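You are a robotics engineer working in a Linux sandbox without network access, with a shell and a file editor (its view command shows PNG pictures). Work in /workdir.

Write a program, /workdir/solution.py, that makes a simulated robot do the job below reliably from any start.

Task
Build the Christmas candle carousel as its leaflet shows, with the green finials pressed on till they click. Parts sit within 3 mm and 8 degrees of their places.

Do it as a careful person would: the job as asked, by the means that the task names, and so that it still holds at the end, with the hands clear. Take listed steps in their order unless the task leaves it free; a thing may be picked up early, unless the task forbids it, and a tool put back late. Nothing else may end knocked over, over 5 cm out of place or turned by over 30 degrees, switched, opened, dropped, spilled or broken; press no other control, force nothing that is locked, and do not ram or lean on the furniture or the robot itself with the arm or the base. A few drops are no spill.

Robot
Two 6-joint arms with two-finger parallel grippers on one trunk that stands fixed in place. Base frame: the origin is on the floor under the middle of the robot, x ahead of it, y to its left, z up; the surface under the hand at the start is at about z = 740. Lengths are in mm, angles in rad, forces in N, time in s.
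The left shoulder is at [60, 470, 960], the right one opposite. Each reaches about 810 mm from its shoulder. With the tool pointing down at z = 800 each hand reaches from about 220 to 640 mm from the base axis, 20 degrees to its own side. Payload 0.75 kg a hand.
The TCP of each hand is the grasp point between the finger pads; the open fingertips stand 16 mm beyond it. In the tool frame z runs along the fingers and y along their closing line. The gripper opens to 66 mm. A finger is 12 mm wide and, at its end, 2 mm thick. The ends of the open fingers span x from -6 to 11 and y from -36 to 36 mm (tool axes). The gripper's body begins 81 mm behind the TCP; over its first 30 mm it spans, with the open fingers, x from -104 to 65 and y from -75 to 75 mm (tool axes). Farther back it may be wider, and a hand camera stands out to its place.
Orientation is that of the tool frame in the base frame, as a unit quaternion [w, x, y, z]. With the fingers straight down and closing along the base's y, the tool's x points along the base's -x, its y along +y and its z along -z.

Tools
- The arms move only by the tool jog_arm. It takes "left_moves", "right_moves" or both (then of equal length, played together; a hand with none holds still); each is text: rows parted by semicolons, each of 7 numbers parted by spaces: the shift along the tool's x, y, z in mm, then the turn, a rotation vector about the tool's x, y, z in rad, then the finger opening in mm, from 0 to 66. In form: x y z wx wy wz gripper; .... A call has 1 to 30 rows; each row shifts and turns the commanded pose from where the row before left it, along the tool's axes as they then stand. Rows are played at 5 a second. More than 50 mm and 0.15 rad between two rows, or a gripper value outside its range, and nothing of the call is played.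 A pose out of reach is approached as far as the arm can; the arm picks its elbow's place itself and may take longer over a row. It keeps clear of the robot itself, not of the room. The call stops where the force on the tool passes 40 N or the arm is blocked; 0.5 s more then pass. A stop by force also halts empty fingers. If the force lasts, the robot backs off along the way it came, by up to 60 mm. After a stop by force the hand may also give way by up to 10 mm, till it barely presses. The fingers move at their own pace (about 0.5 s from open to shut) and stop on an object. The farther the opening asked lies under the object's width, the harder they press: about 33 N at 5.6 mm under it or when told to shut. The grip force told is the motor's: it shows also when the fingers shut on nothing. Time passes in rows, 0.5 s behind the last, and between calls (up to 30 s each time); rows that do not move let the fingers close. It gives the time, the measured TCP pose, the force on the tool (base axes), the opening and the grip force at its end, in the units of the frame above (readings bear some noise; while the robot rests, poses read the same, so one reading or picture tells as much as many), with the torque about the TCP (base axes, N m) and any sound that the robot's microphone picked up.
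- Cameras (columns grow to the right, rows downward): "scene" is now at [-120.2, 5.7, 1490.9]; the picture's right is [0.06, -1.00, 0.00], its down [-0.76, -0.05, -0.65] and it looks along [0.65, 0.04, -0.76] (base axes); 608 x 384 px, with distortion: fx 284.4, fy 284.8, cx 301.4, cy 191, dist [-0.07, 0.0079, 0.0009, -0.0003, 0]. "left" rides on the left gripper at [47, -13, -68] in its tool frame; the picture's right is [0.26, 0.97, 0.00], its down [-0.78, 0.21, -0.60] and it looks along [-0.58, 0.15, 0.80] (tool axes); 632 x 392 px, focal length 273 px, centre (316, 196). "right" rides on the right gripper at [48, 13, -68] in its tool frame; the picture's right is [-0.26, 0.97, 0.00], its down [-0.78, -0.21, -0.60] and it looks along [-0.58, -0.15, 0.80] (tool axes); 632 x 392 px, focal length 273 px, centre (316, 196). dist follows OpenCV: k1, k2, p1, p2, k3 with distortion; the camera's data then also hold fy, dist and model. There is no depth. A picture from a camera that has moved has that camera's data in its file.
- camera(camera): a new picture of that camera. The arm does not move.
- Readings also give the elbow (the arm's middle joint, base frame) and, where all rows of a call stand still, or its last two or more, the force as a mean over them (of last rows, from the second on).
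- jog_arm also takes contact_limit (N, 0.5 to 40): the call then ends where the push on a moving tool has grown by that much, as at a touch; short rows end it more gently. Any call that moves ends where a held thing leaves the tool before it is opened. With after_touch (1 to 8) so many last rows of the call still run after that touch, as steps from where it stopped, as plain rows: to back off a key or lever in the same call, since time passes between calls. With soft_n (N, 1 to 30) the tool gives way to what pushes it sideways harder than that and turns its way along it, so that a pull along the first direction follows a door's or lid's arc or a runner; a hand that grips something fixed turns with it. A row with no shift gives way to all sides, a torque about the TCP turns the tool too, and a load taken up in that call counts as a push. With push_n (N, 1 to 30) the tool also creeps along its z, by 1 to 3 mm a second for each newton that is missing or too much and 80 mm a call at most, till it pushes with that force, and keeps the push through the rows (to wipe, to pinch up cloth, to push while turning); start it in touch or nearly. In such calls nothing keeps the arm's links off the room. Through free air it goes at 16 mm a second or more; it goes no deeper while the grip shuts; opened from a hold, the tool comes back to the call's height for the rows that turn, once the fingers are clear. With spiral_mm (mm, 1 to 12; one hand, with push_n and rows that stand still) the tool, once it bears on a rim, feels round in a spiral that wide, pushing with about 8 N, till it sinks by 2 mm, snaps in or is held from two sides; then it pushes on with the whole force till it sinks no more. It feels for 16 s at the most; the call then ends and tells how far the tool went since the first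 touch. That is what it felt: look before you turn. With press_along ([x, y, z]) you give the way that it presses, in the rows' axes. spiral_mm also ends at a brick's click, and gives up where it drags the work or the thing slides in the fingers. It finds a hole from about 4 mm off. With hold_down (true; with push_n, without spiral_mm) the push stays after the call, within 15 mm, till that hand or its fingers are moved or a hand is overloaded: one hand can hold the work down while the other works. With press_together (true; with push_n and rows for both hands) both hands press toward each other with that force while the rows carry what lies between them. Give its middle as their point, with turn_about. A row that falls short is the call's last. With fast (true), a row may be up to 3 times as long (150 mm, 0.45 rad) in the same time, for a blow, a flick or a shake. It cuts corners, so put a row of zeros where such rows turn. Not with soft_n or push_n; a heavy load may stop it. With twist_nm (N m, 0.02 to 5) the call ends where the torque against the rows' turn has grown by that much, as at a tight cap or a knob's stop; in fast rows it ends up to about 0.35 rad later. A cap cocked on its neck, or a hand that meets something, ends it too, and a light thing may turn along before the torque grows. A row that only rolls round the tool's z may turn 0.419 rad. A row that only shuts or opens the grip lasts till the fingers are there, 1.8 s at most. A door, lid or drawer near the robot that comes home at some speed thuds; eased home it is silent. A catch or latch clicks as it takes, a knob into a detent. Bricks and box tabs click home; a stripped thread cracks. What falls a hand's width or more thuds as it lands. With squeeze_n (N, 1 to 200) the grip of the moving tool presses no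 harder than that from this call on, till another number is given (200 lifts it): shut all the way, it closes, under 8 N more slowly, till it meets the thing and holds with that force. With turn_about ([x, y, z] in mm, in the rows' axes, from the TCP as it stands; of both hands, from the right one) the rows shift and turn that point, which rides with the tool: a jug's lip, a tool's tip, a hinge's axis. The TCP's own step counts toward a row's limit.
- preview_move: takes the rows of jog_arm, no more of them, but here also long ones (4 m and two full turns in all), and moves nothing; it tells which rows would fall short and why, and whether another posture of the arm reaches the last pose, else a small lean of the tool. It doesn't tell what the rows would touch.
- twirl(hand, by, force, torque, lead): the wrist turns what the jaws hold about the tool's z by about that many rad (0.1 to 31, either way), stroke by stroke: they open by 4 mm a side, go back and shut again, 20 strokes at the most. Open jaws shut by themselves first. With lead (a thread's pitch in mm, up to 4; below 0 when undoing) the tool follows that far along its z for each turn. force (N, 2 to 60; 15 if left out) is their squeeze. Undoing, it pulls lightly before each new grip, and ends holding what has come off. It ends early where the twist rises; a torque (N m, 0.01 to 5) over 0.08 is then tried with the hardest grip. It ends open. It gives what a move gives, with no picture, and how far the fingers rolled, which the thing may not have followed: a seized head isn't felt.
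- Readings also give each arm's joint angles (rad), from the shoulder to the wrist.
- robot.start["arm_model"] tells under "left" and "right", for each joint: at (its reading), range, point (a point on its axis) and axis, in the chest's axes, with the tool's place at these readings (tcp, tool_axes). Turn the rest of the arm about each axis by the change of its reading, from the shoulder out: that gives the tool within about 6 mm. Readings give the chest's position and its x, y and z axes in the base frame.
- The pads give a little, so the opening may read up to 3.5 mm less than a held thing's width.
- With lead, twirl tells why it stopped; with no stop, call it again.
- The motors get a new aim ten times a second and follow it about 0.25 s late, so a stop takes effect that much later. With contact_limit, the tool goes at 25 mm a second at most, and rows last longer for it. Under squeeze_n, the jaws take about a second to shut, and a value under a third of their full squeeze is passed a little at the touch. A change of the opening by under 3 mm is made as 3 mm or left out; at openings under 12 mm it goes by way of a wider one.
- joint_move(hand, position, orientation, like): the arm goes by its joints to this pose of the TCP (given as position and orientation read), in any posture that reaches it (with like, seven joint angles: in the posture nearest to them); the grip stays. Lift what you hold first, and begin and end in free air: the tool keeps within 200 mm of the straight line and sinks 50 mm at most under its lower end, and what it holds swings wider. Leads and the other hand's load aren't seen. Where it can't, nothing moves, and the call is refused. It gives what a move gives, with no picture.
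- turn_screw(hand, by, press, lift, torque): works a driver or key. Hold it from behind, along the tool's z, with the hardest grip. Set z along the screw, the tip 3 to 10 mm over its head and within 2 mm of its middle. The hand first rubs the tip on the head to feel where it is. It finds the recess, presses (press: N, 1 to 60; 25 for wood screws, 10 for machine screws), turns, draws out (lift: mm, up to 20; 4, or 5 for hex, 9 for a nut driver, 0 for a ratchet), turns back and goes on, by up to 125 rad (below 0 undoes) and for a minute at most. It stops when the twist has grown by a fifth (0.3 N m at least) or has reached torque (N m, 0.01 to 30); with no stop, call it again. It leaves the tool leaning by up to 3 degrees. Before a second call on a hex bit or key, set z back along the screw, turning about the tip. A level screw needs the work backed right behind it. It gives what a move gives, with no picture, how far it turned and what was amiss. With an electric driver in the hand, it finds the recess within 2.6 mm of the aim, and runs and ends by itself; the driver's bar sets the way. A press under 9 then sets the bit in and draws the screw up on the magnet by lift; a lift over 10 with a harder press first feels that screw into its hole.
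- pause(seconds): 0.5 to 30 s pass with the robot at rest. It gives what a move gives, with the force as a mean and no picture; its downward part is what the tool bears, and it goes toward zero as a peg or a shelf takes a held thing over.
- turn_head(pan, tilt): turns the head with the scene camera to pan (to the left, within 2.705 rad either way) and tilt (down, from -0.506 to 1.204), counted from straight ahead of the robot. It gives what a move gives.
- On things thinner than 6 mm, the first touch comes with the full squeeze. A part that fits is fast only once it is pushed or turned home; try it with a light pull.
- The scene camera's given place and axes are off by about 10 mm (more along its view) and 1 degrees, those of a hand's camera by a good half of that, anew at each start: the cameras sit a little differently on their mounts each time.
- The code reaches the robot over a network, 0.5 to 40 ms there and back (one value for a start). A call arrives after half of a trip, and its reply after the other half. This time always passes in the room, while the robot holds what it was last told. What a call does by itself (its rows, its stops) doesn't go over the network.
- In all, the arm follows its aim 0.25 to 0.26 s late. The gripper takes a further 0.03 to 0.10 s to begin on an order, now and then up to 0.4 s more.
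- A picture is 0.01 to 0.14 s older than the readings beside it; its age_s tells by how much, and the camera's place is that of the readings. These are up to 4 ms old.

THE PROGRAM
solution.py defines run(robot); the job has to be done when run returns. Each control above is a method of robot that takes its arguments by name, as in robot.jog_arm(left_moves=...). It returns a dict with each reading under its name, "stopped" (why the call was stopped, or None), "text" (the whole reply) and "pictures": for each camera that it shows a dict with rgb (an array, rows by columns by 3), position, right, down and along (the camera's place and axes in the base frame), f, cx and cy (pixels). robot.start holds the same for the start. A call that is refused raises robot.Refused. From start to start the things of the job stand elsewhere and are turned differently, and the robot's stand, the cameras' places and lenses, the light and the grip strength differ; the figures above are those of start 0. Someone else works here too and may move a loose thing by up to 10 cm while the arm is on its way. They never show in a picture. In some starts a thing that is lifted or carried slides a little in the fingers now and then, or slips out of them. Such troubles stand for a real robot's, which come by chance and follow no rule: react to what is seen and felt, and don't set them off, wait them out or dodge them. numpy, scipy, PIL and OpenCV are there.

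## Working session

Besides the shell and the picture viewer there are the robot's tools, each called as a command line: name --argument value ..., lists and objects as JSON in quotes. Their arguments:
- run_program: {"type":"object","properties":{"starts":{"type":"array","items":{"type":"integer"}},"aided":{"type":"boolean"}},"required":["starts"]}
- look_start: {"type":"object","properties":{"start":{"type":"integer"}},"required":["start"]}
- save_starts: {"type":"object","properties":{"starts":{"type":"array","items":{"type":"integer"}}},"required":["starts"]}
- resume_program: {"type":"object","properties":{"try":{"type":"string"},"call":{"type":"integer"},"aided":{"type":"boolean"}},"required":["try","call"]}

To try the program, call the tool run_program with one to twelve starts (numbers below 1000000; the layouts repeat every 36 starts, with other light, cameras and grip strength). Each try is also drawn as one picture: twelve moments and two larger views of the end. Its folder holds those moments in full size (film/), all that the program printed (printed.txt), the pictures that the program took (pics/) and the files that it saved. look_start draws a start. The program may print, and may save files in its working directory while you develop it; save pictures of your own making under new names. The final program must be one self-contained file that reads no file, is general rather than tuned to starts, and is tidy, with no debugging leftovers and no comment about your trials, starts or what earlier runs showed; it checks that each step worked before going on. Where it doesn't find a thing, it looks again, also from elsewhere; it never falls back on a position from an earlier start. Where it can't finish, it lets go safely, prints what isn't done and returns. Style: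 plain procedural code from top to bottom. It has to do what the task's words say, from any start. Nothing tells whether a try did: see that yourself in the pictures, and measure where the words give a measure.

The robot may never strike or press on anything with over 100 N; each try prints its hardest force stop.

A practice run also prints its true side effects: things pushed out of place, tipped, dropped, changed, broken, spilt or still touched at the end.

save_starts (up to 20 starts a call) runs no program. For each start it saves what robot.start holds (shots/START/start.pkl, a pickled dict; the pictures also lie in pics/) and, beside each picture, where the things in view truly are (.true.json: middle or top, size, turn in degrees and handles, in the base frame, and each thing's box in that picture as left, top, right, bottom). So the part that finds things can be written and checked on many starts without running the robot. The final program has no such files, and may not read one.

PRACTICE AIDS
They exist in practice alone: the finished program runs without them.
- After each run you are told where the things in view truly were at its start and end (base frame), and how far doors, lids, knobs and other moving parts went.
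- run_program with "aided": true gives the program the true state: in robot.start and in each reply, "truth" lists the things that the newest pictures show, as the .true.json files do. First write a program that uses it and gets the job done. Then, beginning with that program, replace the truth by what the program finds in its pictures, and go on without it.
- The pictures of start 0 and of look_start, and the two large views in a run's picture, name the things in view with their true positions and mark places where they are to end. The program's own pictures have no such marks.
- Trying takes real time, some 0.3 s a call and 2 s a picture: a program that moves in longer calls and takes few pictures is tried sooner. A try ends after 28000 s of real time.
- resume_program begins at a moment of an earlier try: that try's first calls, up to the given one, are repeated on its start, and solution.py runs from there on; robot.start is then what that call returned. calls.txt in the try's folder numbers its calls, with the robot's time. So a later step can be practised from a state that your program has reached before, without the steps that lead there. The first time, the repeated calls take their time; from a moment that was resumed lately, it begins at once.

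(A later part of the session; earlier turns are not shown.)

```bash
cd /workdir && cat src/c_* src/d_* src/e_*
```

```text
# ---------------------------------------------------------------- fitting shapes to pictures

EDGE_NOISE = 1.3  # pixels by which one edge point may be off
BLOOM = 0.6  # pixels by which a thing may look too stout or too slim


def edge_signs():
    """For two colours: the rgb weights that grow from the first to the second, or zeros if none do."""
    signs = np.zeros((8, 8, 3), np.float32)
    for others, colour, sign in (([WOOD, YELLOW, GREEN, PALE, CREAM, BLACK, UNKNOWN], RED, (1.5, -2.5, 0.5)),
                                 ([WOOD, YELLOW, PALE, CREAM, UNKNOWN], GREEN, (-2.4, 2.0, -0.8)),
                                 ([PALE], WOOD, (1.5, 0.3, -2.0)), ([PALE, CREAM], YELLOW, (1.0, 0.3, -2.2)),
                                 ([WOOD], CREAM, (-2.0, 0, 3.4)),
                                 ([WOOD, PALE, CREAM, UNKNOWN], BLACK, (-0.7, -0.7, -0.7))):
        signs[others, colour], signs[colour, others] = sign, np.negative(sign)
    return signs


EDGE_SIGN = edge_signs()


def node(T, shape=None, parent=None, **more):
    """A thing or a camera: its pose T counts from its parent's."""
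    return dict(T=T, shape=shape, parent=parent, **more)


def world(item):
    return item['T'] if item['parent'] is None else world(item['parent']) @ item['T']


def hang(item, parent, T):
    """Gives the item this parent and this pose in the room."""
    item.update(parent=parent, T=T if parent is None else inverse(world(parent)) @ T)


def among(item, items):
    return any(item is other for other in items)


def lineage(item):
    return [] if item is None else [item] + lineage(item['parent'])


def project(view, points):
    """Pixels of points given in the camera's axes."""
    return points[..., :2] / np.maximum(points[..., 2:], 1.0) * view['f'] + view['centre']


def sight(view, pixels):
    """Directions, in the camera's axes, in which pixels look."""
    flat = (np.asarray(pixels, float) - view['centre']) / view['f']
    return unit(np.concatenate([flat, np.ones(flat.shape[:-1] + (1,))], -1))


def lookup(image, pixels, outside=0):
    """Values of an image at a 2-d array of pixels."""
    return cv2.remap(image, pixels.astype(np.float32), None, cv2.INTER_LINEAR,
                     borderMode=cv2.BORDER_CONSTANT, borderValue=(outside,) * 4)


def cast(shape, eye, rays):
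    """Distance and colour of what rays from the eye meet first, all in the shape's axes."""
    depth = np.full(len(rays), np.inf)
    colour = np.full(len(rays), UNKNOWN)
    if len(shape['cones']):
        x, y, r0, z0, r1, z1, paint = shape['cones'].T
        middle = np.c_[x, y, (z0 + z1) / 2] - eye
        reach = np.maximum(r0, r1) ** 2 + (z1 - z0) ** 2 / 4
        i, j = np.nonzero((middle ** 2).sum(1) - (rays @ middle.T) ** 2 < reach)
        d, slope = rays[i], ((r1 - r0) / (z1 - z0))[j]
        ex, ey, er = eye[0] - x[j], eye[1] - y[j], r0[j] + slope * (eye[2] - z0[j])
        a = d[:, 0] ** 2 + d[:, 1] ** 2 - (slope * d[:, 2]) ** 2 + 1e-14
        b = ex * d[:, 0] + ey * d[:, 1] - er * slope * d[:, 2]
        square = b * b - a * (ex * ex + ey * ey - er * er)
        t = (np.sqrt(np.abs(square)) * [[-1], [1]] - b) / a
        share = (eye[2] + t * d[:, 2] - z0[j]) / (z1 - z0)[j]
        t = np.where((square > 0) & (share >= 0) & (share <= 1) & (t > 0), t, np.inf).min(0)
        order = np.argsort(-t)[np.isinf(t).sum():]
        depth[i[order]], colour[i[order]] = t[order], paint[j[order]]
    for planes, paint in shape['blocks']:
        rate = rays @ planes[:, :3].T + 1e-12
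        t = -(planes[:, :3] @ eye + planes[:, 3]) / rate
        enter, leave = np.where(rate < 0, t, -np.inf).max(1), np.where(rate > 0, t, np.inf).min(1)
        hit = (enter < leave) & (enter > 0) & (enter < depth)
        depth[hit], colour[hit] = enter[hit], paint
    return depth, colour


def cast_all(view, things, rays):
    """Distance, colour and number of the thing that each of a camera's rays meets first."""
    depth = np.full(len(rays), np.inf)
    colour, owner = np.full(len(rays), UNKNOWN), np.full(len(rays), -1)
    camera = world(view)
    for number, thing in enumerate(things):
        T = inverse(world(thing)) @ camera
        local = rays @ T[:3, :3].T
        middle = thing['shape']['middle'] - T[:3, 3]
        near = np.nonzero(middle @ middle - (local @ middle) ** 2 < thing['shape']['reach'] ** 2)[0]
        if len(near):
            t, paint = cast(thing['shape'], T[:3, 3], local[near])
            first = t < depth[near]
            depth[near[first]], colour[near[first]], owner[near[first]] = t[first], paint[first], number
    return depth, colour, owner


def spread(counts):
    """For runs of the given lengths: each member's run, and its place from 0 to 1 in that run."""
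    run = np.repeat(np.arange(len(counts)), counts)
    return run, (np.arange(len(run)) - (np.cumsum(counts) - counts)[run] + 0.5) / counts[run]


def outline(shape, eye, spacing):
    """Points and tangents on all lines of a shape that may show as edges from the eye."""
    lines = shape['lines']
    if len(shape['cones']):
        x, y, r0, z0, r1, z1 = shape['cones'].T[:6]
        cosine = (r0 + (r1 - r0) / (z1 - z0) * (eye[2] - z0)) / (np.hypot(eye[0] - x, eye[1] - y) + 1e-9)
        grazed = (np.abs(cosine) < 1) & (z1 > z0 + 0.1)
        for sign in (-1, 1):
            a = np.arctan2(eye[1] - y, eye[0] - x) + sign * np.arccos(np.clip(cosine, -1, 1))
            c, s = np.cos(a), np.sin(a)
            lines = np.r_[lines, np.c_[x + r0 * c, y + r0 * s, z0, x + r1 * c, y + r1 * s, z1][grazed]]
    span = lines[:, 3:] - lines[:, :3]
    run, share = spread(np.round(np.linalg.norm(span, axis=1) / spacing).astype(int))
    points, tangents = lines[run, :3] + span[run] * share[:, None], unit(span[run])
    run, share = spread(np.round(2 * np.pi * shape['rims'][:, 2] / spacing).astype(int))
    x, y, r, z, out0, up0, out1, up1, sharp = shape['rims'][run].T
    c, s = np.cos(2 * np.pi * share), np.sin(2 * np.pi * share)
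    out, up = (eye[0] - x) * c + (eye[1] - y) * s - r, eye[2] - z
    front0, front1 = out0 * out + up0 * up > 0, out1 * out + up1 * up > 0
    shows = np.where(sharp > 0, front0 | front1, front0 != front1)
    return (np.r_[points, np.c_[x + r * c, y + r * s, z][shows]],
            np.r_[tangents, np.c_[-s, c, 0 * c][shows]])


def edges_of(view, thing, scene, gap=3.0):
    """The edge points of a thing that a view should show, with the colours on both sides."""
    T = inverse(world(view)) @ world(thing)
    eye = inverse(T)[:3, 3]
    distance = max(np.linalg.norm(thing['shape']['middle'] - eye), 70)
    local, tangents = outline(thing['shape'], eye, gap * distance / view['f'])
    points = apply(T, local)
    pixels = project(view, points)
    keep = (points[:, 2] > 25) & in_sight(view, pixels)
    local, points, pixels = local[keep], points[keep], pixels[keep]
    normals = unit(project(view, points + tangents[keep] @ T[:3, :3].T * 0.05) - pixels)[:, ::-1] * [1, -1]
    depth, colour, owner = cast_all(view, scene, sight(view, np.r_[pixels - normals, pixels + normals]))
    distance = np.linalg.norm(points, axis=1)
    behind, colour = depth.reshape(2, -1) - distance, colour.reshape(2, -1)
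    own = owner.reshape(2, -1) == [other is thing for other in scene].index(True)
    slack = 3 + distance / 60
    own &= np.abs(behind) < slack
    keep = (behind.min(0) > -slack) & own.any(0)
    crease = (colour[0] == colour[1]) & (behind.max(0) < slack)
    return dict(local=local[keep], normals=normals[keep], colours=colour.T[keep], crease=crease[keep],
                outward=[1, -1] @ own[:, keep])


def value_at(image, pixels):
    places = np.clip(pixels + 0.5, 0, np.array(image.shape[::-1]) - 1).astype(int)
    return image[places[..., 1], places[..., 0]]


def in_sight(view, pixels):
    return value_at(view['free'], pixels)


def edge_strength(change, colours):
    """How well colour changes across edges (edges by places by rgb) agree with the expected colours."""
    size = np.linalg.norm(change, axis=-1)
    expected = EDGE_SIGN[colours[:, 0], colours[:, 1]]
    signed = np.einsum('npc,nc->np', change, expected)
    faint = (colours == CREAM).any(1, keepdims=True)
    return np.where(expected.any(1)[:, None], np.clip(signed, 0, size * (1 + faint)), size)


def find_edges(view, edges, pixels, reach):
    """How far along its normal each edge point's match lies, and how distinct it is."""
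    steps = np.arange(-reach - 1, reach + 1.01, 0.5)
    places = pixels[:, None] + edges['normals'][:, None] * steps[:, None]
    profile = cv2.remap(view['smooth'], places.astype(np.float32), None, cv2.INTER_CUBIC)
    change = (profile[:, 2:] - profile[:, :-2]) / (profile.mean((1, 2), keepdims=True) + 25)
    strength = edge_strength(change, edges['colours'])
    before, here, after = strength[:, :-2], strength[:, 1:-1], strength[:, 2:]
    steps = steps[2:-2]
    merit = np.where((here >= before) & (here > after), np.sqrt(here) * np.exp(-0.7 * (steps / reach) ** 2), 0)
    best = (np.arange(len(pixels)), merit.argmax(1))
    bend = np.minimum(before[best] - 2 * here[best] + after[best], -1e-9)
    offset = steps[best[1]] + np.clip(0.25 * (before[best] - after[best]) / bend, -0.25, 0.25)
    return offset, np.clip((here[best] - 0.03) / 0.12, 0, 1) * (merit[best] > 0)


def fit(views, things, free, scene=(), reaches=(6, 4, 3, 2, 2)):
    """Moves the free nodes, given as (node, spread of shift and turn in its own axes), till
    the edges of the things lie on those in the views. Notes in each thing which share of
    its edges was found, and returns the covariance of the free poses."""
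    scene = list(things) + [other for other in scene if not among(other, things)]
    priors = [item['T'].copy() for item, _ in free]
    stiffness = np.zeros((6 * len(free),) * 2)
    for k, (_, sigma) in enumerate(free):
        sigma = np.asarray(sigma, float)
        stiffness[6 * k:6 * k + 6, 6 * k:6 * k + 6] = np.linalg.inv(sigma if sigma.ndim == 2 else np.diag(sigma ** 2))
    normal = stiffness
    for reach in reaches:
        matches = []
        for view in views:
            for thing in things:
                edges = edges_of(view, thing, scene, 4.0 if reach > 3 else 2.5)
                if len(edges['local']):
                    pixels = project(view, apply(inverse(world(view)) @ world(thing), edges['local']))
                    offset, weight = find_edges(view, edges, pixels, reach)
                    matches.append((view, thing, edges, (pixels * edges['normals']).sum(1) + offset, weight))
        for softness in (0.6, 0.35, 0.25):
            for thing in things:
                thing.update(edge_count=0, edge_hits=0.0, share=0.0)
            normal = stiffness.copy()
            pull = -stiffness @ np.concatenate([between(prior, item['T']) for prior, (item, _) in zip(priors, free)])
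            for view, thing, edges, found, weight in matches:
                to_camera = inverse(world(view))
                points = apply(to_camera @ world(thing), edges['local'])
                n = edges['normals']
                miss = found - (project(view, points) * n).sum(1)
                slope = np.c_[n, -(n * points[:, :2]).sum(1) / points[:, 2]] * view['f'] / points[:, 2:]
                rows = np.zeros((len(n), len(pull)))
                for k, (item, _) in enumerate(free):
                    sign = among(item, lineage(thing)) - among(item, lineage(view))
                    if sign:
                        T = to_camera @ world(item)
                        rows[:, 6 * k:6 * k + 3] = sign * slope @ T[:3, :3]
                        rows[:, 6 * k + 3:6 * k + 6] = sign * np.cross(points - T[:3, 3], slope) @ T[:3, :3]
                worth = np.where(edges['crease'], 0.4, 1.0)
                trust = worth * weight / (1 + (miss / (softness * reach)) ** 2) / EDGE_NOISE ** 2
                swell = trust * edges['outward']
                weighted = rows.T * trust - np.outer(swell @ rows, swell) / (np.abs(swell).sum() + BLOOM ** -2)
                normal += weighted @ rows
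                pull += weighted @ miss
                thing['edge_count'] += worth.sum()
                thing['edge_hits'] += (worth * np.minimum(2 * weight, 1) * (np.abs(miss) < 1)).sum()
                thing['share'] = thing['edge_hits'] / thing['edge_count']
            step = np.linalg.solve(normal, pull)
            for k, (item, _) in enumerate(free):
                item['T'] = item['T'] @ twist(step[6 * k:6 * k + 6])
    return np.linalg.inv(normal)


def edge_scores(view, edges, pixels):
    """Mean distinctness of edges at other places (edges by places by 2)."""
    n = edges['normals'].astype(np.float32)[:, None]
    change = lookup(view['across'], pixels) * n[..., :1] + lookup(view['downward'], pixels) * n[..., 1:]
    worth = np.where(edges['crease'], 0.4, 1.0)
    return worth @ np.minimum(edge_strength(change, edges['colours']) / 0.12, 1) / worth.sum()


def colour_bits(image):
    """For each pixel, one bit for every colour that it may be."""
    hue, strength, light = np.moveaxis(cv2.cvtColor(image + 2, cv2.COLOR_RGB2HSV), -1, 0)
    tinted = strength * light > 7
    masks = {RED: tinted & (np.abs(wrap(hue + 5, 360)) < 18) & (strength > 0.24),
             GREEN: (strength * light > 3) & (np.abs(hue - 127) < 51) & (strength > 0.18),
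             BLACK: (light < 40) | (light < 85) & (strength < 0.35),
             YELLOW: (np.abs(hue - 42) < 11) & (strength > 0.62),
             WOOD: tinted & (np.abs(hue - 33) < 18) & (strength > 0.21),
             CREAM: (np.abs(hue - 34) < 20) & (strength > 0.09) & (strength < 0.47) & (light > 35),
             PALE: (strength < 0.4) & (light > 35)}
    return sum(mask.astype(np.uint8) << colour for colour, mask in masks.items())


def make_view(rgb, f, centre, T, parent=None):
    """A picture with its camera, prepared for the search for edges."""
    image = rgb.astype(np.float32)
    smooth, soft = cv2.GaussianBlur(image, (0, 0), 0.7), cv2.GaussianBlur(image, (0, 0), 1.2)
    level = cv2.GaussianBlur(image.mean(2), (0, 0), 3)[..., None] + 25
    free = np.zeros(rgb.shape[:2], bool)
    free[4:-4, 4:-4] = True
    return node(T, None, parent, f=f, centre=np.array(centre, float), free=free, smooth=smooth,
                colours=colour_bits(smooth), across=cv2.Sobel(soft, cv2.CV_32F, 1, 0) / 8 / level,
                downward=cv2.Sobel(soft, cv2.CV_32F, 0, 1) / 8 / level)
# ---------------------------------------------------------------- the arms' geometry

UPPER_ARM, FOREARM, HAND = np.array([59.55, 0, 300]), 300.0, 199.75
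LOWEST = np.array([-2.0, -1.8, 0.04, -3.05, -1.83, -3.05])
HIGHEST = np.array([2.0, 1.25, 2.85, 3.05, 2.2, 3.05])
PARKED = np.array([0.0, -0.75, 2.0, 0.0, 1.6, 0.0])
POINTING_DOWN = ry(np.pi)
GIVE = np.array([0, 5, 2.5, 15, 9.5, 0]) * 1e-6  # rad for each N mm on a joint
SWEEP = np.array([550, 550, 400, 150, 200, 80])  # about how many mm the hand moves for each rad of a joint
ARMS, THINGS, SURROUNDINGS, SOUNDS, FAILED_HOLDS = [], [], [], [], []


def make_arm(robot, name, side):
    mount = shift([48.8, -12.5 * side, -67.7]) @ rz(-0.26 * side) @ ry(-0.638) @ rz(np.pi / 2)
    return dict(robot=robot, name=name, side=side, shoulder=np.array([60, 470.0 * side, 960]), mount=mount,
                tint=np.ones(3), footing=np.eye(4), offsets=np.zeros(6), flange=np.eye(4), trim=np.eye(4), fixes=[],
                command=None, opening=66.0, held=None)


def other_arm(arm):
    return ARMS[arm is ARMS[0]]


def links(arm, q):
    """Poses of shoulder, elbow, wrist and tool at the joint angles q."""
    q = np.moveaxis(np.asarray(q, float), -1, 0)
    shoulder = shift(arm['shoulder']) @ rz(q[0]) @ ry(q[1])
    elbow = shoulder @ shift(UPPER_ARM) @ ry(q[2])
    wrist = elbow @ rise(FOREARM) @ rz(q[3]) @ ry(q[4])
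    return shoulder, elbow, wrist, wrist @ rise(HAND) @ rz(q[5])


def tool_at(arm, q):
    """Where the calibrated tool is when the joints read q."""
    return arm['trim'] @ arm['footing'] @ links(arm, q + arm['offsets'])[3] @ arm['flange']


def joints_for(arm, T, bent):
    """Joint readings that bring the tool to T with the wrist bent this way (1 or -1); the arm is straight if T is
    out of reach."""
    T = inverse(arm['trim'] @ arm['footing']) @ T @ inverse(arm['flange'])
    wrist = T[..., :3, 3] - HAND * T[..., :3, 2] - arm['shoulder']
    upper, kink = length(UPPER_ARM), np.arctan2(UPPER_ARM[0], UPPER_ARM[2])
    bend = np.arccos(np.clip((length(wrist) ** 2 - upper ** 2 - FOREARM ** 2) / (2 * upper * FOREARM), -1, 1))
    pitch = (np.arctan2(length(wrist[..., :2]), wrist[..., 2])
             - np.arctan2(FOREARM * np.sin(bend), upper + FOREARM * np.cos(bend)))
    rest = ry(-pitch - bend) @ rz(-heading(wrist)) @ T
    return np.stack([heading(wrist), pitch - kink, bend + kink,
                     np.arctan2(bent * rest[..., 1, 2], bent * rest[..., 0, 2]), bent * lean(rest),
                     np.arctan2(bent * rest[..., 2, 1], -bent * rest[..., 2, 0])], -1) - arm['offsets']


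def wrist_bent(arm, q):
    return np.sign(q[..., 4] + arm['offsets'][4])


def strain(arm, q, steering=True):
    """A cost of joint angles, endless where they are of no use. Steering needs a bent wrist."""
    margin = np.minimum(q - LOWEST, HIGHEST - q).min(-1)
    bend, wrist = q[..., 2] - 0.2, np.abs(q[..., 4] + arm['offsets'][4]) if steering else 1.0
    cost = (3 * np.maximum(0.25 - margin, 0) + 2 * np.maximum(0.6 - bend, 0) + 4 * np.maximum(0.55 - wrist, 0)
            + 0.1 * q[..., 3] ** 2 + 0.03 * q[..., 5] ** 2)
    return np.where((margin > 0.07) & (bend > 0.27) & (wrist > 0.3), cost, np.inf)


def joint_lines(arm, q):
    """A point on each joint's axis, and the axes."""
    shoulder, elbow, wrist, tool = (T[:3] for T in links(arm, q))
    return (np.array([shoulder[:, 3]] * 2 + [elbow[:, 3]] + [wrist[:, 3]] * 3),
            np.array([(0, 0, 1), shoulder[:, 1], elbow[:, 1], elbow[:, 2], wrist[:, 1], tool[:, 2]]))


def levers(arm, q, point=(0, 0, 0)):
    """How far a point of the tool moves for a turn of each joint."""
    places, axes = joint_lines(arm, q)
    return np.cross(axes, apply(links(arm, q)[3], point) - places)


def play_of(arm, q):
    """How far each joint's command lies off its reading under the arm's weight, and the friction's share to
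    either side of that."""
    places, axes = joint_lines(arm, q)
    torque = np.zeros(6)
    for mass, middle, joints in ((0.8, places[3] + 90 * axes[5], 6), (0.75, (places[2] + places[3]) / 2, 3),
                                 (0.8, 0.3 * places[1] + 0.7 * places[2], 2)):
        torque[:joints] += (np.cross(middle - places[:joints], [0, 0, -0.00981 * mass]) * axes[:joints]).sum(1)
    sag = [0, -4.3, 0, 0, -0.3, 0] - torque * [0, 2.85, 1.45, 13, 6, 0]
    friction = [2.3, 10.2, 4.0, 2.1, 2.8, 1.8] + np.abs(torque) * [0, 1.4, 0, 0, 0, 0]
    return sag / 1000, friction / 1000
# ---------------------------------------------------------------- keeping clear of things

def hand_balls():
    """Balls (x, y, z, radius) that fill the shut hand, and for each the side of the finger that it is on."""
    balls = []
    for z, count in ((15.1, 4), (13, 4), (10, 3), (6, 3), (1, 3), (-5, 3), (-13, 3), (-23, 3), (-35, 3), (-52, 3)):
        radius = min(0.8 + 0.24 * (FINGERTIP - z), 13)
        half = min(4.8 + 0.33 * (FINGERTIP - z), 26) - 0.8 * radius
        balls += [(PAD_X + x, side * radius, z, radius, side)
                  for x in np.linspace(-half, half, count) for side in (-1, 1)]
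    balls += [(x, y, -85, 16, 0) for x, y in grid((-16, 14), np.linspace(-62, 62, 7))]
    balls += [(-6, 0, -120, 33, 0), (-6, 0, -145, 33, 0), (-55, 0, -116, 27, 0), (-82, 0, -116, 29, 0),
              (57, 0, -82, 27, 0), (0, 0, -170, 42, 0), (0, 0, -200, 45, 0)]
    return np.array(balls)[:, :4], np.array(balls)[:, 4]


HAND_BALLS, FINGER_SIDES = hand_balls()


def balls_of(shape):
    """Balls that roughly fill a part."""
    balls = []
    for x, y, half_x, half_y, radius, bottom, top in shape['bulk']:
        if radius > 20:
            balls += [(*place, (bottom + top) / 2, 9) for place in ring(radius - 8, 20)]
        elif radius > 0:
            inset = min(radius, (top - bottom) / 2)
            balls += [(x, y, z, radius) for z in np.linspace(bottom + inset, top - inset, int((top - bottom) / 11) + 1)]
    return np.array(balls)


def arm_balls(arm, q, width, load=None):
    """Middles and radii of balls that fill hand, forearm and load, and how unsure the place of each is."""
    local, sides = HAND_BALLS, FINGER_SIDES
    doubt = np.clip(1 + (FINGERTIP - local[:, 2]) / 100, 1, 3)
    if load is not None:
        balls = balls_of(load['shape'])
        local = np.r_[local, np.c_[apply(load['T'], balls[:, :3]), balls[:, 3]]]
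        doubt, sides = np.r_[doubt, np.ones(len(balls))], np.r_[sides, np.zeros(len(balls))]
    tool = tool_at(arm, q)
    hand = apply(tool, local[:, :3]) + np.multiply.outer(width, sides / 2)[..., None] * tool[..., None, :3, 1]
    forearm = apply(links(arm, q + arm['offsets'])[1], grid([0], [0], [0, 70, 130, 190, 245]))
    return np.concatenate([hand, forearm], -2), np.r_[local[:, 3], [42] * 5], np.r_[doubt, [3] * 5]


def distances(points, things, beyond=np.inf):
    """Distances from points to the bulk of the things; those past beyond are not worked out."""
    flat = points.reshape(-1, 3).astype(np.float32)
    nearest = np.broadcast_to(beyond, points.shape[:-1]).astype(np.float32).ravel()
    squares = (flat ** 2).sum(1)
    for thing in things:
        T, shape = world(thing).astype(np.float32), thing['shape']
        middle = apply(T, shape['middle']).astype(np.float32)
        near = np.nonzero(squares - flat @ (2 * middle) + middle @ middle < (nearest + float(shape['reach'])) ** 2)[0]
        if len(near):
            px, py, pz = T[:3, :3].T @ (flat[near] - T[:3, 3]).T
            least = nearest[near]
            for x, y, half_x, half_y, radius, bottom, top in shape['bulk'].tolist():
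                dx, dy = np.maximum(np.abs(px - x) - half_x, 0), np.maximum(np.abs(py - y) - half_y, 0)
                out, up = np.sqrt(dx * dx + dy * dy) - radius, np.maximum(bottom - pz, pz - top)
                least = np.minimum(least, np.sqrt(np.maximum(out, 0) ** 2 + np.maximum(up, 0) ** 2))
            nearest[near] = least
    return nearest.reshape(points.shape[:-1])


def room(arm, q, width, things, load=None, enough=8.0, sway=0.0):
    """The least gap between the arm at q and the things, in mm at the fingertips; other parts need more, and so does
    an arm that sways."""
    middles, radii, doubt = arm_balls(arm, q, width, load)
    doubt = doubt + sway
    return ((distances(middles, things, radii + enough * doubt) - radii) / doubt).min(-1)


HAND_BULK = make_shape(bulk=[(PAD_X, 0, 8, 40, 4, -10, 16), (0, 0, 20, 55, 6, -70, -10), (0, 0, 25, 70, 6, -100, -70),
                             (-17, 0, 82, 22, 6, -138, -62), (0, 0, 0, 0, 45, -245, -100)])
FOREARM_BULK = make_shape(bulk=[(0, 0, 0, 0, 48, -45, 345)])


def arm_bulk(arm, q=None):
    q = arm['q'] if q is None else q
    return [node(tool_at(arm, q), HAND_BULK), node(links(arm, q)[1], FOREARM_BULK)]


def resting(*but):
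    """The things that are in no hand, but for those given."""
    left_out = [arm['held'] for arm in ARMS] + list(but)
    return [thing for thing in THINGS if not among(thing, left_out)]


def obstacles(*but):
    return resting(*but) + SURROUNDINGS
```

```bash
cd /workdir && cat src/f_* src/g_* src/i_*
```

```text
# ---------------------------------------------------------------- moving the arms

def hear(reply):
    """Notes the readings of a reply. The position reads finer than the joints, so it corrects them."""
    for arm in ARMS:
        name, mirror = arm['name'], -arm['side']
        q = np.array(reply[name + '_joint angles'])[[0, 1, 3, 4, 5, 6]] * [mirror, 1, 1, mirror, 1, mirror]
        q += (reply[name + '_position'] - links(arm, q)[3][:3, 3]) @ np.linalg.pinv(levers(arm, q))
        arm.update(q=q, width=reply[name + '_gripper_width'], force=np.array(reply[name + '_contact_force']))
    SOUNDS.extend((reply.get('heard') or '').replace(',', ' ').split())
    dbg(reply.get('heard') and ('HEARD', reply['heard']) or None)
    return reply


def joint_move(arm, command):
    """Sends the joints to a command; tells whether the robot took it."""
    T, mirror = links(arm, command)[3], -arm['side']
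    try:
        reply = hear(arm['robot'].joint_move(
            hand=arm['name'], position=T[:3, 3].tolist(),
            orientation=np.roll(Rotation.from_matrix(T[:3, :3]).as_quat(), 1).tolist(),
            like=np.insert(command * [mirror, 1, 1, mirror, 1, mirror], 2, 0).tolist()))
    except arm['robot'].Refused as refusal:
        dbg('REFUSED', arm['name'], refusal, command)
        return False
    arm['command'] = command
    if reply['stopped'] or length(between(T, links(arm, arm['q'])[3]) * [1, 1, 1, 400, 400, 400]) > 90:
        dbg('JM STOPPED', reply['stopped'], arm['q'] - command)
        arm['command'] = None
        raise Trouble('the %s arm was stopped on its way' % arm['name'])
    return True


def jog(arm, rows, **options):
    text = ';'.join(' '.join('%.5f' % value for value in (*row, arm['opening'])) for row in rows)
    reply = hear(arm['robot'].jog_arm(**{arm['name'] + '_moves': text}, **options))
    if reply['stopped'] or 'out of reach' in reply['text']:
        dbg('JOG', arm['name'], reply['stopped'], reply['text'][:300])
        arm['command'] = None
    return reply


def grip(arm, opening):
    arm['opening'] = min(float(opening), 66.0)
    return jog(arm, np.zeros((2, 6)))


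def check_grip(arm):
    """Raises trouble if the opening shows that the held part is gone or has slid to a much thinner place."""
    part = arm['held']
    if part is not None and not max(0.55 * part['width'], EMPTY) < arm['width'] < part['width'] + 5:
        raise Trouble('the %s is not in the fingers as it was meant to be' % part['kind'])


def steer(arm, commands, **options):
    """Leads the joints' command from where it is through these. Returns the last reply."""
    poses = links(arm, [arm['command'], *commands])[3]
    rows = []
    for start, end in zip(poses, poses[1:]):
        step = between(start, end)
        count = int(max(length(step[:3]) / 49, length(step[3:]) / 0.148)) + 1
        rows += [between(twist(step * k / count), twist(step * (k + 1) / count)) for k in range(count)]
    arm['command'] = commands[-1]
    for first in range(0, len(rows), 30):
        reply = jog(arm, rows[first:first + 30], **options)
        if arm['command'] is None:
            break
    return reply


def follow(arm, path, **options):
    """Leads the joints through the readings on a path, allowing for sag and friction. Returns the last reply."""
    if arm['command'] is None and not joint_move(arm, arm['q'] + play_of(arm, arm['q'])[0]):
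        arm['command'] = arm['q']
    commands, last = [arm['command']], arm['q']
    for q in path:
        sag, friction = play_of(arm, q)
        taut = np.clip(commands[-1] - last - sag, -friction, friction)
        moved = np.clip((q - last) / 0.0002, -1, 1)
        commands.append(q + sag + moved * friction + (1 - np.abs(moved)) * taut)
        last = q
    return steer(arm, commands[1:], **options)


def glide(arm, T, pace=8.0, **options):
    """Moves the tool straight to T, by so many mm a row."""
    start = tool_at(arm, arm['q'])
    step = between(start, T)
    count = int(max(length(step[:3]), 150 * length(step[3:])) / pace) + 2
    shares = np.arange(1, count + 1) / count
    poses = np.array([start @ twist(step * share) for share in 1.5 * shares - 0.5 * shares ** 2])
    path = joints_for(arm, poses, wrist_bent(arm, arm['q']))
    if np.abs(np.diff(np.r_[[arm['q']], path], axis=0)).max() > 0.6:
        raise Trouble('the wrist cannot follow')
    return follow(arm, path, **options)


def settle(arm, T, pace):
    """Glides to T and aims beyond it while the tool falls short; returns by how much it misses in the end."""
    aim = T
    for good_enough in (1.1, 1.1, 2.2, 2.2, 2.2):
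        glide(arm, aim, pace)
        miss = (T - tool_at(arm, arm['q']))[:3, 3]
        dbg('  settle', miss)
        if arm['command'] is None or length(miss * [1, 1, 0.5]) < good_enough and length(miss) < 3:
            break
        aim = shift(np.clip(0.4 * miss, -1, 1)) @ aim
    return length(miss)


def detours(arm, q):
    """Joint readings that have the hand ever farther up and away from where it is at q."""
    T, raising = tool_at(arm, q), np.array([0, -1, 0.25, 0, 0, 0])
    homeward = shift(70 * unit((arm['shoulder'] - T[:3, 3]) * [1, 1, 0]))
    moved = joints_for(arm, np.array([rise(60) @ T, rise(130) @ T, rise(40) @ T @ rise(-80), T @ rise(-90),
                                      homeward @ rise(30) @ T]), wrist_bent(arm, q))
    folded = np.r_[q[0], PARKED[1:3], q[3:]]
    found = np.array([q + 0.15 * raising, *moved[:2], q + 0.35 * raising, *moved[2:], q + 0.6 * raising, folded])
    return [q] + list(np.clip(found, LOWEST + 0.1, HIGHEST - 0.1))


def freedom(trip, stops):
    """The least room on the way through the stops, as a share of what is needed: less near the trip's ends, and more
    between the stops, where the arm sways."""
    arm = trip['arm']
    passed = np.concatenate([np.linspace(a, b, int(np.abs((b - a) * [3, 3, 2, 1, 1, 0.6]).max() / 0.04) + 2)[1:]
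                             for a, b in zip(stops, stops[1:])])
    away = np.abs(passed[:, None] - [*trip['ends'], *stops]) @ SWEEP
    needed = np.clip(away[:, :2] / 8, trip['wanted'], 12).min(1)
    sway = np.clip(away.min(1, keepdims=True) / 80 - 0.5, 0, 1.5)
    return (room(arm, passed, arm['width'], trip['things'], arm['held'], 14, sway) / needed).min()


def explore(trip, least):
    """Grows a tree of ways with this much freedom from each end of a trip; returns the stops on a way through both,
    or None if they do not meet."""
    chance = np.random.default_rng(len(FAILED_HOLDS))
    trees = [[[q]] for q in trip['ends']]
    for number in range(900):
        own, other = trees[number % 2], trees[1 - number % 2]
        way = own[int(len(own) * chance.random() ** 0.7)]
        q = np.clip(way[-1] + chance.normal(size=6) * chance.choice((8, 20, 50)) / SWEEP, LOWEST + 0.1, HIGHEST - 0.1)
        if q[2] > 0.4 and freedom(trip, [way[-1], q]) > least:
            own.append(way + [q])
            onward = min(other, key=lambda way: np.abs(way[-1] - q) @ SWEEP)
            if freedom(trip, [q, onward[-1]]) > least:
                stops = (own[-1] + onward[::-1])[::1 - 2 * (number % 2)]
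                for k in reversed(range(1, len(stops) - 1)):
                    if freedom(trip, [stops[k - 1], stops[k + 1]]) > least:
                        del stops[k]
                return stops
    return None


def route(arm, goal, least_detour=0):
    """Joint readings to pass on a free way to the goal, or None if there is none."""
    things, ends = obstacles() + arm_bulk(other_arm(arm)), np.array([arm['q'], goal])
    trip = dict(arm=arm, things=things, ends=ends,
                wanted=np.clip(0.7 * room(arm, ends, arm['width'], things, arm['held'], 14), 0.5, 10))
    outward, inward = detours(arm, arm['q']), detours(arm, goal)
    best, most = None, 0.3
    for first, second in sorted(grid(*[range(least_detour, len(outward))] * 2).astype(int).tolist(), key=sum):
        stops = [arm['q']] + [outward[first]] * (first > 0) + [inward[second]] * (second > 0) + [goal]
        share = freedom(trip, stops)
        if share > most and min(q[2] for q in stops[1:]) > 0.4:
            best, most = stops, share
        if most >= 1:
            break
    dbg(most < 1 and ('route room', arm['name'], most, trip['wanted']))
    for least in (0.7, 0.4):
        stops = most < least and explore(trip, least)
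        if stops:
            dbg('explored', least, len(stops))
            best, most = stops, least
    return best and best[1:]


def swing(arm, q, halvings=5):
    """Turns all joints evenly to q; tells whether they went. What the robot refuses as one joint move goes in rows
    or in halves."""
    check_grip(arm)
    sag, friction = play_of(arm, q)
    if joint_move(arm, q + sag + np.sign(q - arm['q']) * friction):
        return True
    path = np.linspace(arm['q'], q, int(np.abs((q - arm['q']) * [3, 3, 2, 1, 1, 1]).max() / 0.08) + 3)
    if np.isinf(strain(arm, path)).any():
        return halvings and swing(arm, path.mean(0), halvings - 1) and swing(arm, q, halvings - 1)
    follow(arm, path[1:])
    if arm['command'] is None:
        raise Trouble('the %s arm was stopped on its way' % arm['name'])
    return np.abs(arm['q'] - q).max() < 0.05


def travel(arm, goal):
    """Moves the arm through free air to these joint readings."""
    for least_detour in (0, 1, 3, 5):
        stops = route(arm, goal, least_detour)
        if stops is None and least_detour < 3:
            get_clear(arm)
        if stops and all(swing(arm, q) for q in stops):
            arm['trim'] = np.eye(4)
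            if length((tool_at(arm, arm['q']) - tool_at(arm, goal))[:3, 3]) > 9:
                dbg('ARRIVAL', arm['q'] - goal)
                swing(arm, goal)
                dbg('ARRIVAL then', arm['q'] - goal)
            return
    raise Trouble('there is no free way for the %s arm' % arm['name'])


def get_clear(arm):
    """Draws the hand a short way straight out from among the things, if it is that near them."""
    if room(arm, arm['q'], arm['width'], obstacles(), arm['held']) < 4:
        T, up = tool_at(arm, arm['q']), np.array([0, 0, 1])
        ways = unit([up, -T[:3, 2], up - T[:3, 2], arm['shoulder'] - T[:3, 3]])
        q = joints_for(arm, shift(np.multiply.outer(range(4, 41, 4), ways)) @ T, wrist_bent(arm, arm['q']))
        gaps = room(arm, q, arm['width'], obstacles(), arm['held']) - np.isinf(strain(arm, q, steering=False))
        dbg('get clear', arm['name'], gaps.sum(0))
        glide(arm, shift(40 * ways[gaps.sum(0).argmax()]) @ T, 4.0)


def park(arm):
    """Draws an arm back, and first the other one if that is in its way."""
    if np.abs(arm['q'] - PARKED).max() > 0.1:
        if other_arm(arm)['held'] is None and route(arm, PARKED) is None:
            travel(other_arm(arm), PARKED)
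        travel(arm, PARKED)
# ---------------------------------------------------------------- looking

def table_tint(view):
    """The camera's colour cast, from the grey table."""
    pixels = project(view, apply(inverse(world(view)), grid(range(260, 660, 10), range(-420, 420, 10), [TABLE_TOP])))
    colours = lookup(view['smooth'], pixels[in_sight(view, pixels)][None])[0]
    colours = colours[colours[:, 1] > 0.5 * np.percentile(colours[:, 1], 90)]
    colours = colours / colours.mean(1, keepdims=True)
    return np.median(colours[colours[:, 2] >= np.percentile(colours[:, 2], 92) - 0.06], 0)


def look_from_head(robot):
    picture = robot.camera(camera='scene')['pictures']['scene']
    lens = np.array([[picture['f'], 0, picture['cx']], [0, picture.get('fy', picture['f']), picture['cy']], [0, 0, 1]])
    ideal = lens.copy()
    ideal[1, 1] = picture['f']
    T = shift(picture['position'])
    T[:3, :3] = Rotation.from_matrix(np.c_[picture['right'], picture['down'], picture['along']]).as_matrix()
    rgb = cv2.undistort(picture['rgb'], lens, np.array(picture.get('dist', np.zeros(5))), None, ideal)
    optics = picture['f'], (picture['cx'] - 0.5, picture['cy'] - 0.5), T
    rgb = rgb / table_tint(make_view(rgb, *optics))
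    view = make_view(rgb, *optics)
    dbg_view(view, rgb, None)
    return view


def look(arm, masked=True):
    """A picture of the hand's camera. Its parent is the tool, on which a held thing then hangs too."""
    picture = arm['robot'].camera(camera=arm['name'])['pictures'][arm['name']]
    tool = node(tool_at(arm, arm['q']), finger_shape(arm['width']))
    rgb = picture['rgb'] / arm['tint']
    view = make_view(rgb, picture['f'], (picture['cx'] - 0.5, picture['cy'] - 0.5), arm['mount'], tool)
    if arm['held'] is not None:
        arm['held']['parent'] = tool
    if masked:
        view['free'] &= ~covered_by(view, [dict(tool, shape=finger_shape(arm['width'], 0.9))], 3)
    dbg_view(view, rgb, arm)
    return view


def outlooks(arm, target, ranges, banks=(0,)):
    """Places of the hand's camera that have the target in the free middle of the picture, with joints and ranges."""
    eye = arm['mount'][:3, 3]
    spin, tilt, bank, distance, bent = grid(around(24), np.arange(-0.52, 0.95, 0.17), banks, ranges, (1, -1)).T
    poses = (shift(target) @ rz(spin) @ ry(-tilt) @ rx(bank) @ POINTING_DOWN
             @ shift(-eye - np.outer(distance, unit([0, 0, 55] - eye))))
    return apply(poses, eye), joints_for(arm, poses, bent), distance


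def viewpoint(arm, target, ranges, slope, azimuth=None, others=(), ignored=(), sights=None):
    """Joint readings from which the hand's camera sees the target from one of the ranges, looking down by about this
    slope and, if given, along about one of these azimuths. The others are further things to keep clear of, and the
    ignored ones do not count as hiding the sights."""
    eyes, q, distance = outlooks(arm, target, ranges)
    gaze = unit(target - eyes)
    cost = (strain(arm, q, steering=False) + 4 * (np.arcsin(-gaze[:, 2]) - slope) ** 2
            + np.abs(distance - ranges[0]) / 80 + 0.1 * np.abs(q - arm['q']).sum(1))
    if azimuth is not None:
        cost += 2 * (wrap(heading(gaze)[:, None] - np.ravel(azimuth)) ** 2).min(1)
    few = np.argsort(cost)[:min(400, np.isfinite(cost).sum())]
    if len(few):
        things = obstacles() + list(others) + arm_bulk(other_arm(arm))
        gap = np.min([room(arm, q[few], width, things, None, 12) for width in (arm['width'], 66)], 0)
        cost = cost[few] + np.where(gap < 7, np.inf, 0.15 * (12 - gap))
        for aim in [target] if sights is None else sights:
            line = aim + np.linspace(0.08, 0.9, 32)[:, None, None] * (eyes[few] - aim)
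            cost += 0.5 * (6 - distances(line, obstacles(*ignored) + list(others), 6).min(0))
        if np.isfinite(cost.min()):
            return q[few[cost.argmin()]]
    raise Trouble('the %s hand has no view of the place' % arm['name'])


def look_at(arm, target, ranges, slope, azimuth=None, **more):
    travel(arm, viewpoint(arm, target, ranges, slope, azimuth, **more))
    grip(arm, 66)
    return look(arm)


def view_of(target, ranges, slope, **more):
    """A view of the target from the free hand that gets there more easily."""
    for arm in sorted(ARMS, key=lambda arm: length(arm['shoulder'] - target)):
        if arm['held'] is None:
            with suppress(Trouble):
                park(other_arm(arm))
                return look_at(arm, target, ranges, slope, **more)
    raise Trouble('neither hand has a view of the place')
# ---------------------------------------------------------------- calibrating the arms

def find_layout(robot):
    """Finds the base and the boards with the head's camera."""
    SURROUNDINGS[:] = [node(shift([560, 0, TABLE_TOP]), slab(400, 900, -40, 0, PALE)),
                       node(shift([0, 0, TABLE_TOP]), slab(175, 560, 0, 160))]
    SURROUNDINGS.extend(node(shift(arm['shoulder']), slab(60, 60, -80, 45)) for arm in ARMS)
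    SURROUNDINGS.append(node(shift([560, 0, TABLE_TOP]), slab(130, 600, 0, 180)))
    for arm in ARMS:
        park(arm)
    for pan, tilt in ((0, 0.85), (0.2, 0.75), (-0.2, 0.95)):
        hear(robot.turn_head(pan=pan, tilt=tilt))
        view = look_from_head(robot)
        THINGS.clear()
        for kind in ('board', 'base', 'rack'):
            unused = dict(view, free=view['free'] & ~covered_by(view, THINGS, 0))
            for score, T in guesses(unused, kind, (470, 60), (280, 640))[:1]:
                if score > 0.2:
                    THINGS.append(make_thing(kind, T))
                    fit([view], THINGS[-1:], [loosely(THINGS[-1], 10, 0.1, 0.001, 0.1)], backdrop(), (3, 3, 2))
        if len(THINGS) == 3:
            return view
    raise Trouble('the base and the boards are not to be seen')


def find_mount(arm):
    """Finds where the camera sits on the hand from how it sees the fingers; tells whether they were clear."""
    view = look(arm, masked=False)
    tool = view['parent']
    shifts = grid(np.arange(-10, 11, 1.5), np.arange(-10, 11, 1.5), np.arange(-26, 27, 2))
    edges, colours = likeness(view, tool, [], -shifts @ world(view)[:3, :3].T)
    view['T'] = view['T'] @ shift(shifts[np.argmax(edges * colours)])
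    fit([view], [tool], [(view, [5, 5, 5, 0.006, 0.006, 0.006])], reaches=(8, 6, 4, 3, 2, 2))
    dbg('mount', arm['name'], between(arm['mount'], view['T']) * [1, 1, 1, 1e3, 1e3, 1e3], tool['share'])
    dbg_draw('fingers', [view], [tool])
    if tool['share'] > 0.3:
        arm.update(mount=view['T'], tint=table_tint(view))
    return tool['share'] > 0.3


def take_fix(arm, view):
    """Notes where the tool stands to the base, as this view shows it."""
    base, tool = the('base'), view['parent']
    T = seek(view, base, 56, 24, (-0.08, 0, 0.08)) if len(arm['fixes']) < 4 else seek(view, base, 20, 8)
    tool['T'] = base['T'] @ inverse(T) @ tool['T']
    for reaches in ((12, 10, 8, 6), (6, 4, 3, 2, 2)):
        spread = fit([view], [base], [(tool, [20, 20, 20, 0.08, 0.08, 0.08])], backdrop(), reaches)
    dbg(base['share'] < 0.65 and ('fix', arm['name'], base['share'], between(tool_at(arm, arm['q']), tool['T'])))
    dbg_draw('fix', [view], [base])
    if base['share'] > 0.55:
        spread = spread + np.diag(np.square([0.25, 0.25, 0.25, 0.001, 0.001, 0.001]))
        arm['fixes'].append((arm['q'], inverse(base['T']) @ tool['T'], inverse(np.linalg.cholesky(spread))))


def solve_fixes():
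    """Finds the arms' errors and the place of the base that best explain all fixes; returns the worst misfit."""
    base = the('base')
    start = base['T']
    own_spread = [0.02, 0.012, 0.012, 0.06, 0.04, 0.05, 1.2, 1, 1.5, 0.008, 0.008, 0.001, 3, 3, 3, 0.007, 0.007, 0.001]
    spread = np.r_[own_spread, own_spread, 30, 30, 0.1]

    def misses(x):
        values = x * spread
        base['T'] = start @ shift([values[36], values[37], 0]) @ rz(values[38])
        found = [x]
        for arm, (offsets, flange, footing) in zip(ARMS, values[:36].reshape(2, 3, 6)):
            arm.update(offsets=offsets, flange=twist(flange),
                       footing=shift(arm['shoulder']) @ twist(footing) @ shift(-arm['shoulder']))
            if arm['fixes']:
                q, seen, weight = map(np.array, zip(*arm['fixes']))
                found.append((weight @ between(base['T'] @ seen, tool_at(arm, q))[..., None]).ravel())
        return np.concatenate(found)

    return np.abs(misses(least_squares(misses, np.zeros(39), loss='soft_l1', f_scale=2.5, max_nfev=25).x)).max()


def calibrate(arm):
    """Looks at the base in postures that differ as much as may be."""
    middle = heart(the('base'))
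    poses, q, _ = outlooks(arm, middle, (190, 250, 320, 390), (-0.5, 0, 0.5))
    q = q[(strain(arm, q, steering=False) < 1) & (np.abs(q[:, 3]) < 1.7) & (np.abs(q[:, 5]) < 2.3)]
    q = q[room(arm, q, 66, obstacles(), None, 14) > 11]
    taken, mounted = [], False
    goal = viewpoint(arm, middle, (250, 300, 350), 0.9, heading(middle - arm['shoulder']))
    while len(arm['fixes']) < 12 and len(taken) < 17:
        taken.append(goal)
        if route(arm, goal):
            travel(arm, goal)
            grip(arm, 66)
            mounted = mounted or find_mount(arm)
            if mounted:
                take_fix(arm, look(arm))
                solve_fixes()
        novelty = length((q[:, None] - taken) * [2, 2, 1.5, 1, 1, 0.7]).min(1)
        goal = q[np.argmin(np.abs(novelty - 1.2 * (len(arm['fixes']) + 0.3)))]
    misfit = solve_fixes()
    dbg('offsets', arm['name'], len(taken), misfit, arm['offsets'] * 1e3, the('base')['T'][:3, 3])
    if len(arm['fixes']) < 9 or misfit > 6:
        raise Trouble('the %s arm could not be calibrated' % arm['name'])


def survey(robot):
    """Calibrates the arms and finds all things."""
    ARMS[:] = [make_arm(robot, 'left', 1), make_arm(robot, 'right', -1)]
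    hear(robot.pause(seconds=0.5))
    head = find_layout(robot)
    base, rack, board = the('base'), the('rack'), the('board')
    middle = shift(base['T'][:3, 3])
    back_wall = node(middle @ shift([150, 0, 0]) @ ry(0.4) @ shift([100, 0, 0]), slab(100, 900, 0, 400))
    unseen = [node(middle @ shift([0, 450, 0]), slab(320, 340, 0, 140)),
              node(middle @ shift([0, -450, 0]), slab(320, 330, 0, 180))]
    beside_table = [node(shift(board['T'][:3, 3] + [300, -425, 0]), slab(300, 200, 0, 600)),
                    node(middle @ shift([0, 860, 0]), slab(500, 200, 0, 280))]
    SURROUNDINGS[-1:] = beside_table + [back_wall] + unseen
    for arm in ARMS:
        calibrate(arm)
        park(arm)
    for item in (head, rack, board):
        item['T'] = shift(base['T'][:3, 3]) @ inverse(middle) @ item['T']
    right = [look_at(ARMS[1], heart(board) + [x, y, 0], (250, 290, 330), slope, azimuth)
             for x, y, slope, azimuth in ((0, 0, 0.85, 0), (-30, 0, 1.4, 0.5), (40, 0, 0.9, 1.3))]
    park(ARMS[1])
    left = [look_at(ARMS[0], heart(rack) + [x, y, 0], (240, 280, 320), slope, azimuth)
            for x, y, slope, azimuth in ((0, 0, 0.8, 0), (-80, 0, 1.4, 0), (70, -70, 1.4, 0), (110, 0, 0.9, -1.4),
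                                         (60, 170, 1.5, 0), (90, 190, 0.4, 0), (90, 230, 0.9, 1.2))]
    dbg_save('surveyed')
    if not (track(left, rack, 45, (-0.04, 0, 0.04)) and track(right, board, 45, (-0.04, 0, 0.04))):
        raise Trouble('the boards are not to be seen from the hands')
    fit([head], flat_things(), [(head, [20, 20, 20, 0.03, 0.03, 0.03])], backdrop(), (8, 6, 4, 3, 2))
    THINGS.append(make_thing('leaflet', shift(base['T'][:3, 3] + [185, -40, 0]) @ ry(0.56)))
    del SURROUNDINGS[-2:]
    if track([head], the('leaflet'), 140, np.arange(-0.16, 0.17, 0.04)):
        SURROUNDINGS.pop()
    stock_rack(left)
    fit(left, [rack] + every('pillar') + every('candle'), [loosely(rack, 3, 0.5, 0.002, 0.03)], backdrop(), (4, 3, 2))
    for part in every('pillar') + every('candle'):
        part['sure'] = refine(left, part) > 0.5
        dbg('stock', part['kind'], part['T'][:3, 3], support(best_views(left, part, 5), part))
    find_cloth(left + [head])
    hunt(('platform', 'cross', 'rotor'), heart(board), right)
    with suppress(Trouble):
        hunt(('singer', 'finial'), heart(rack), left)
```

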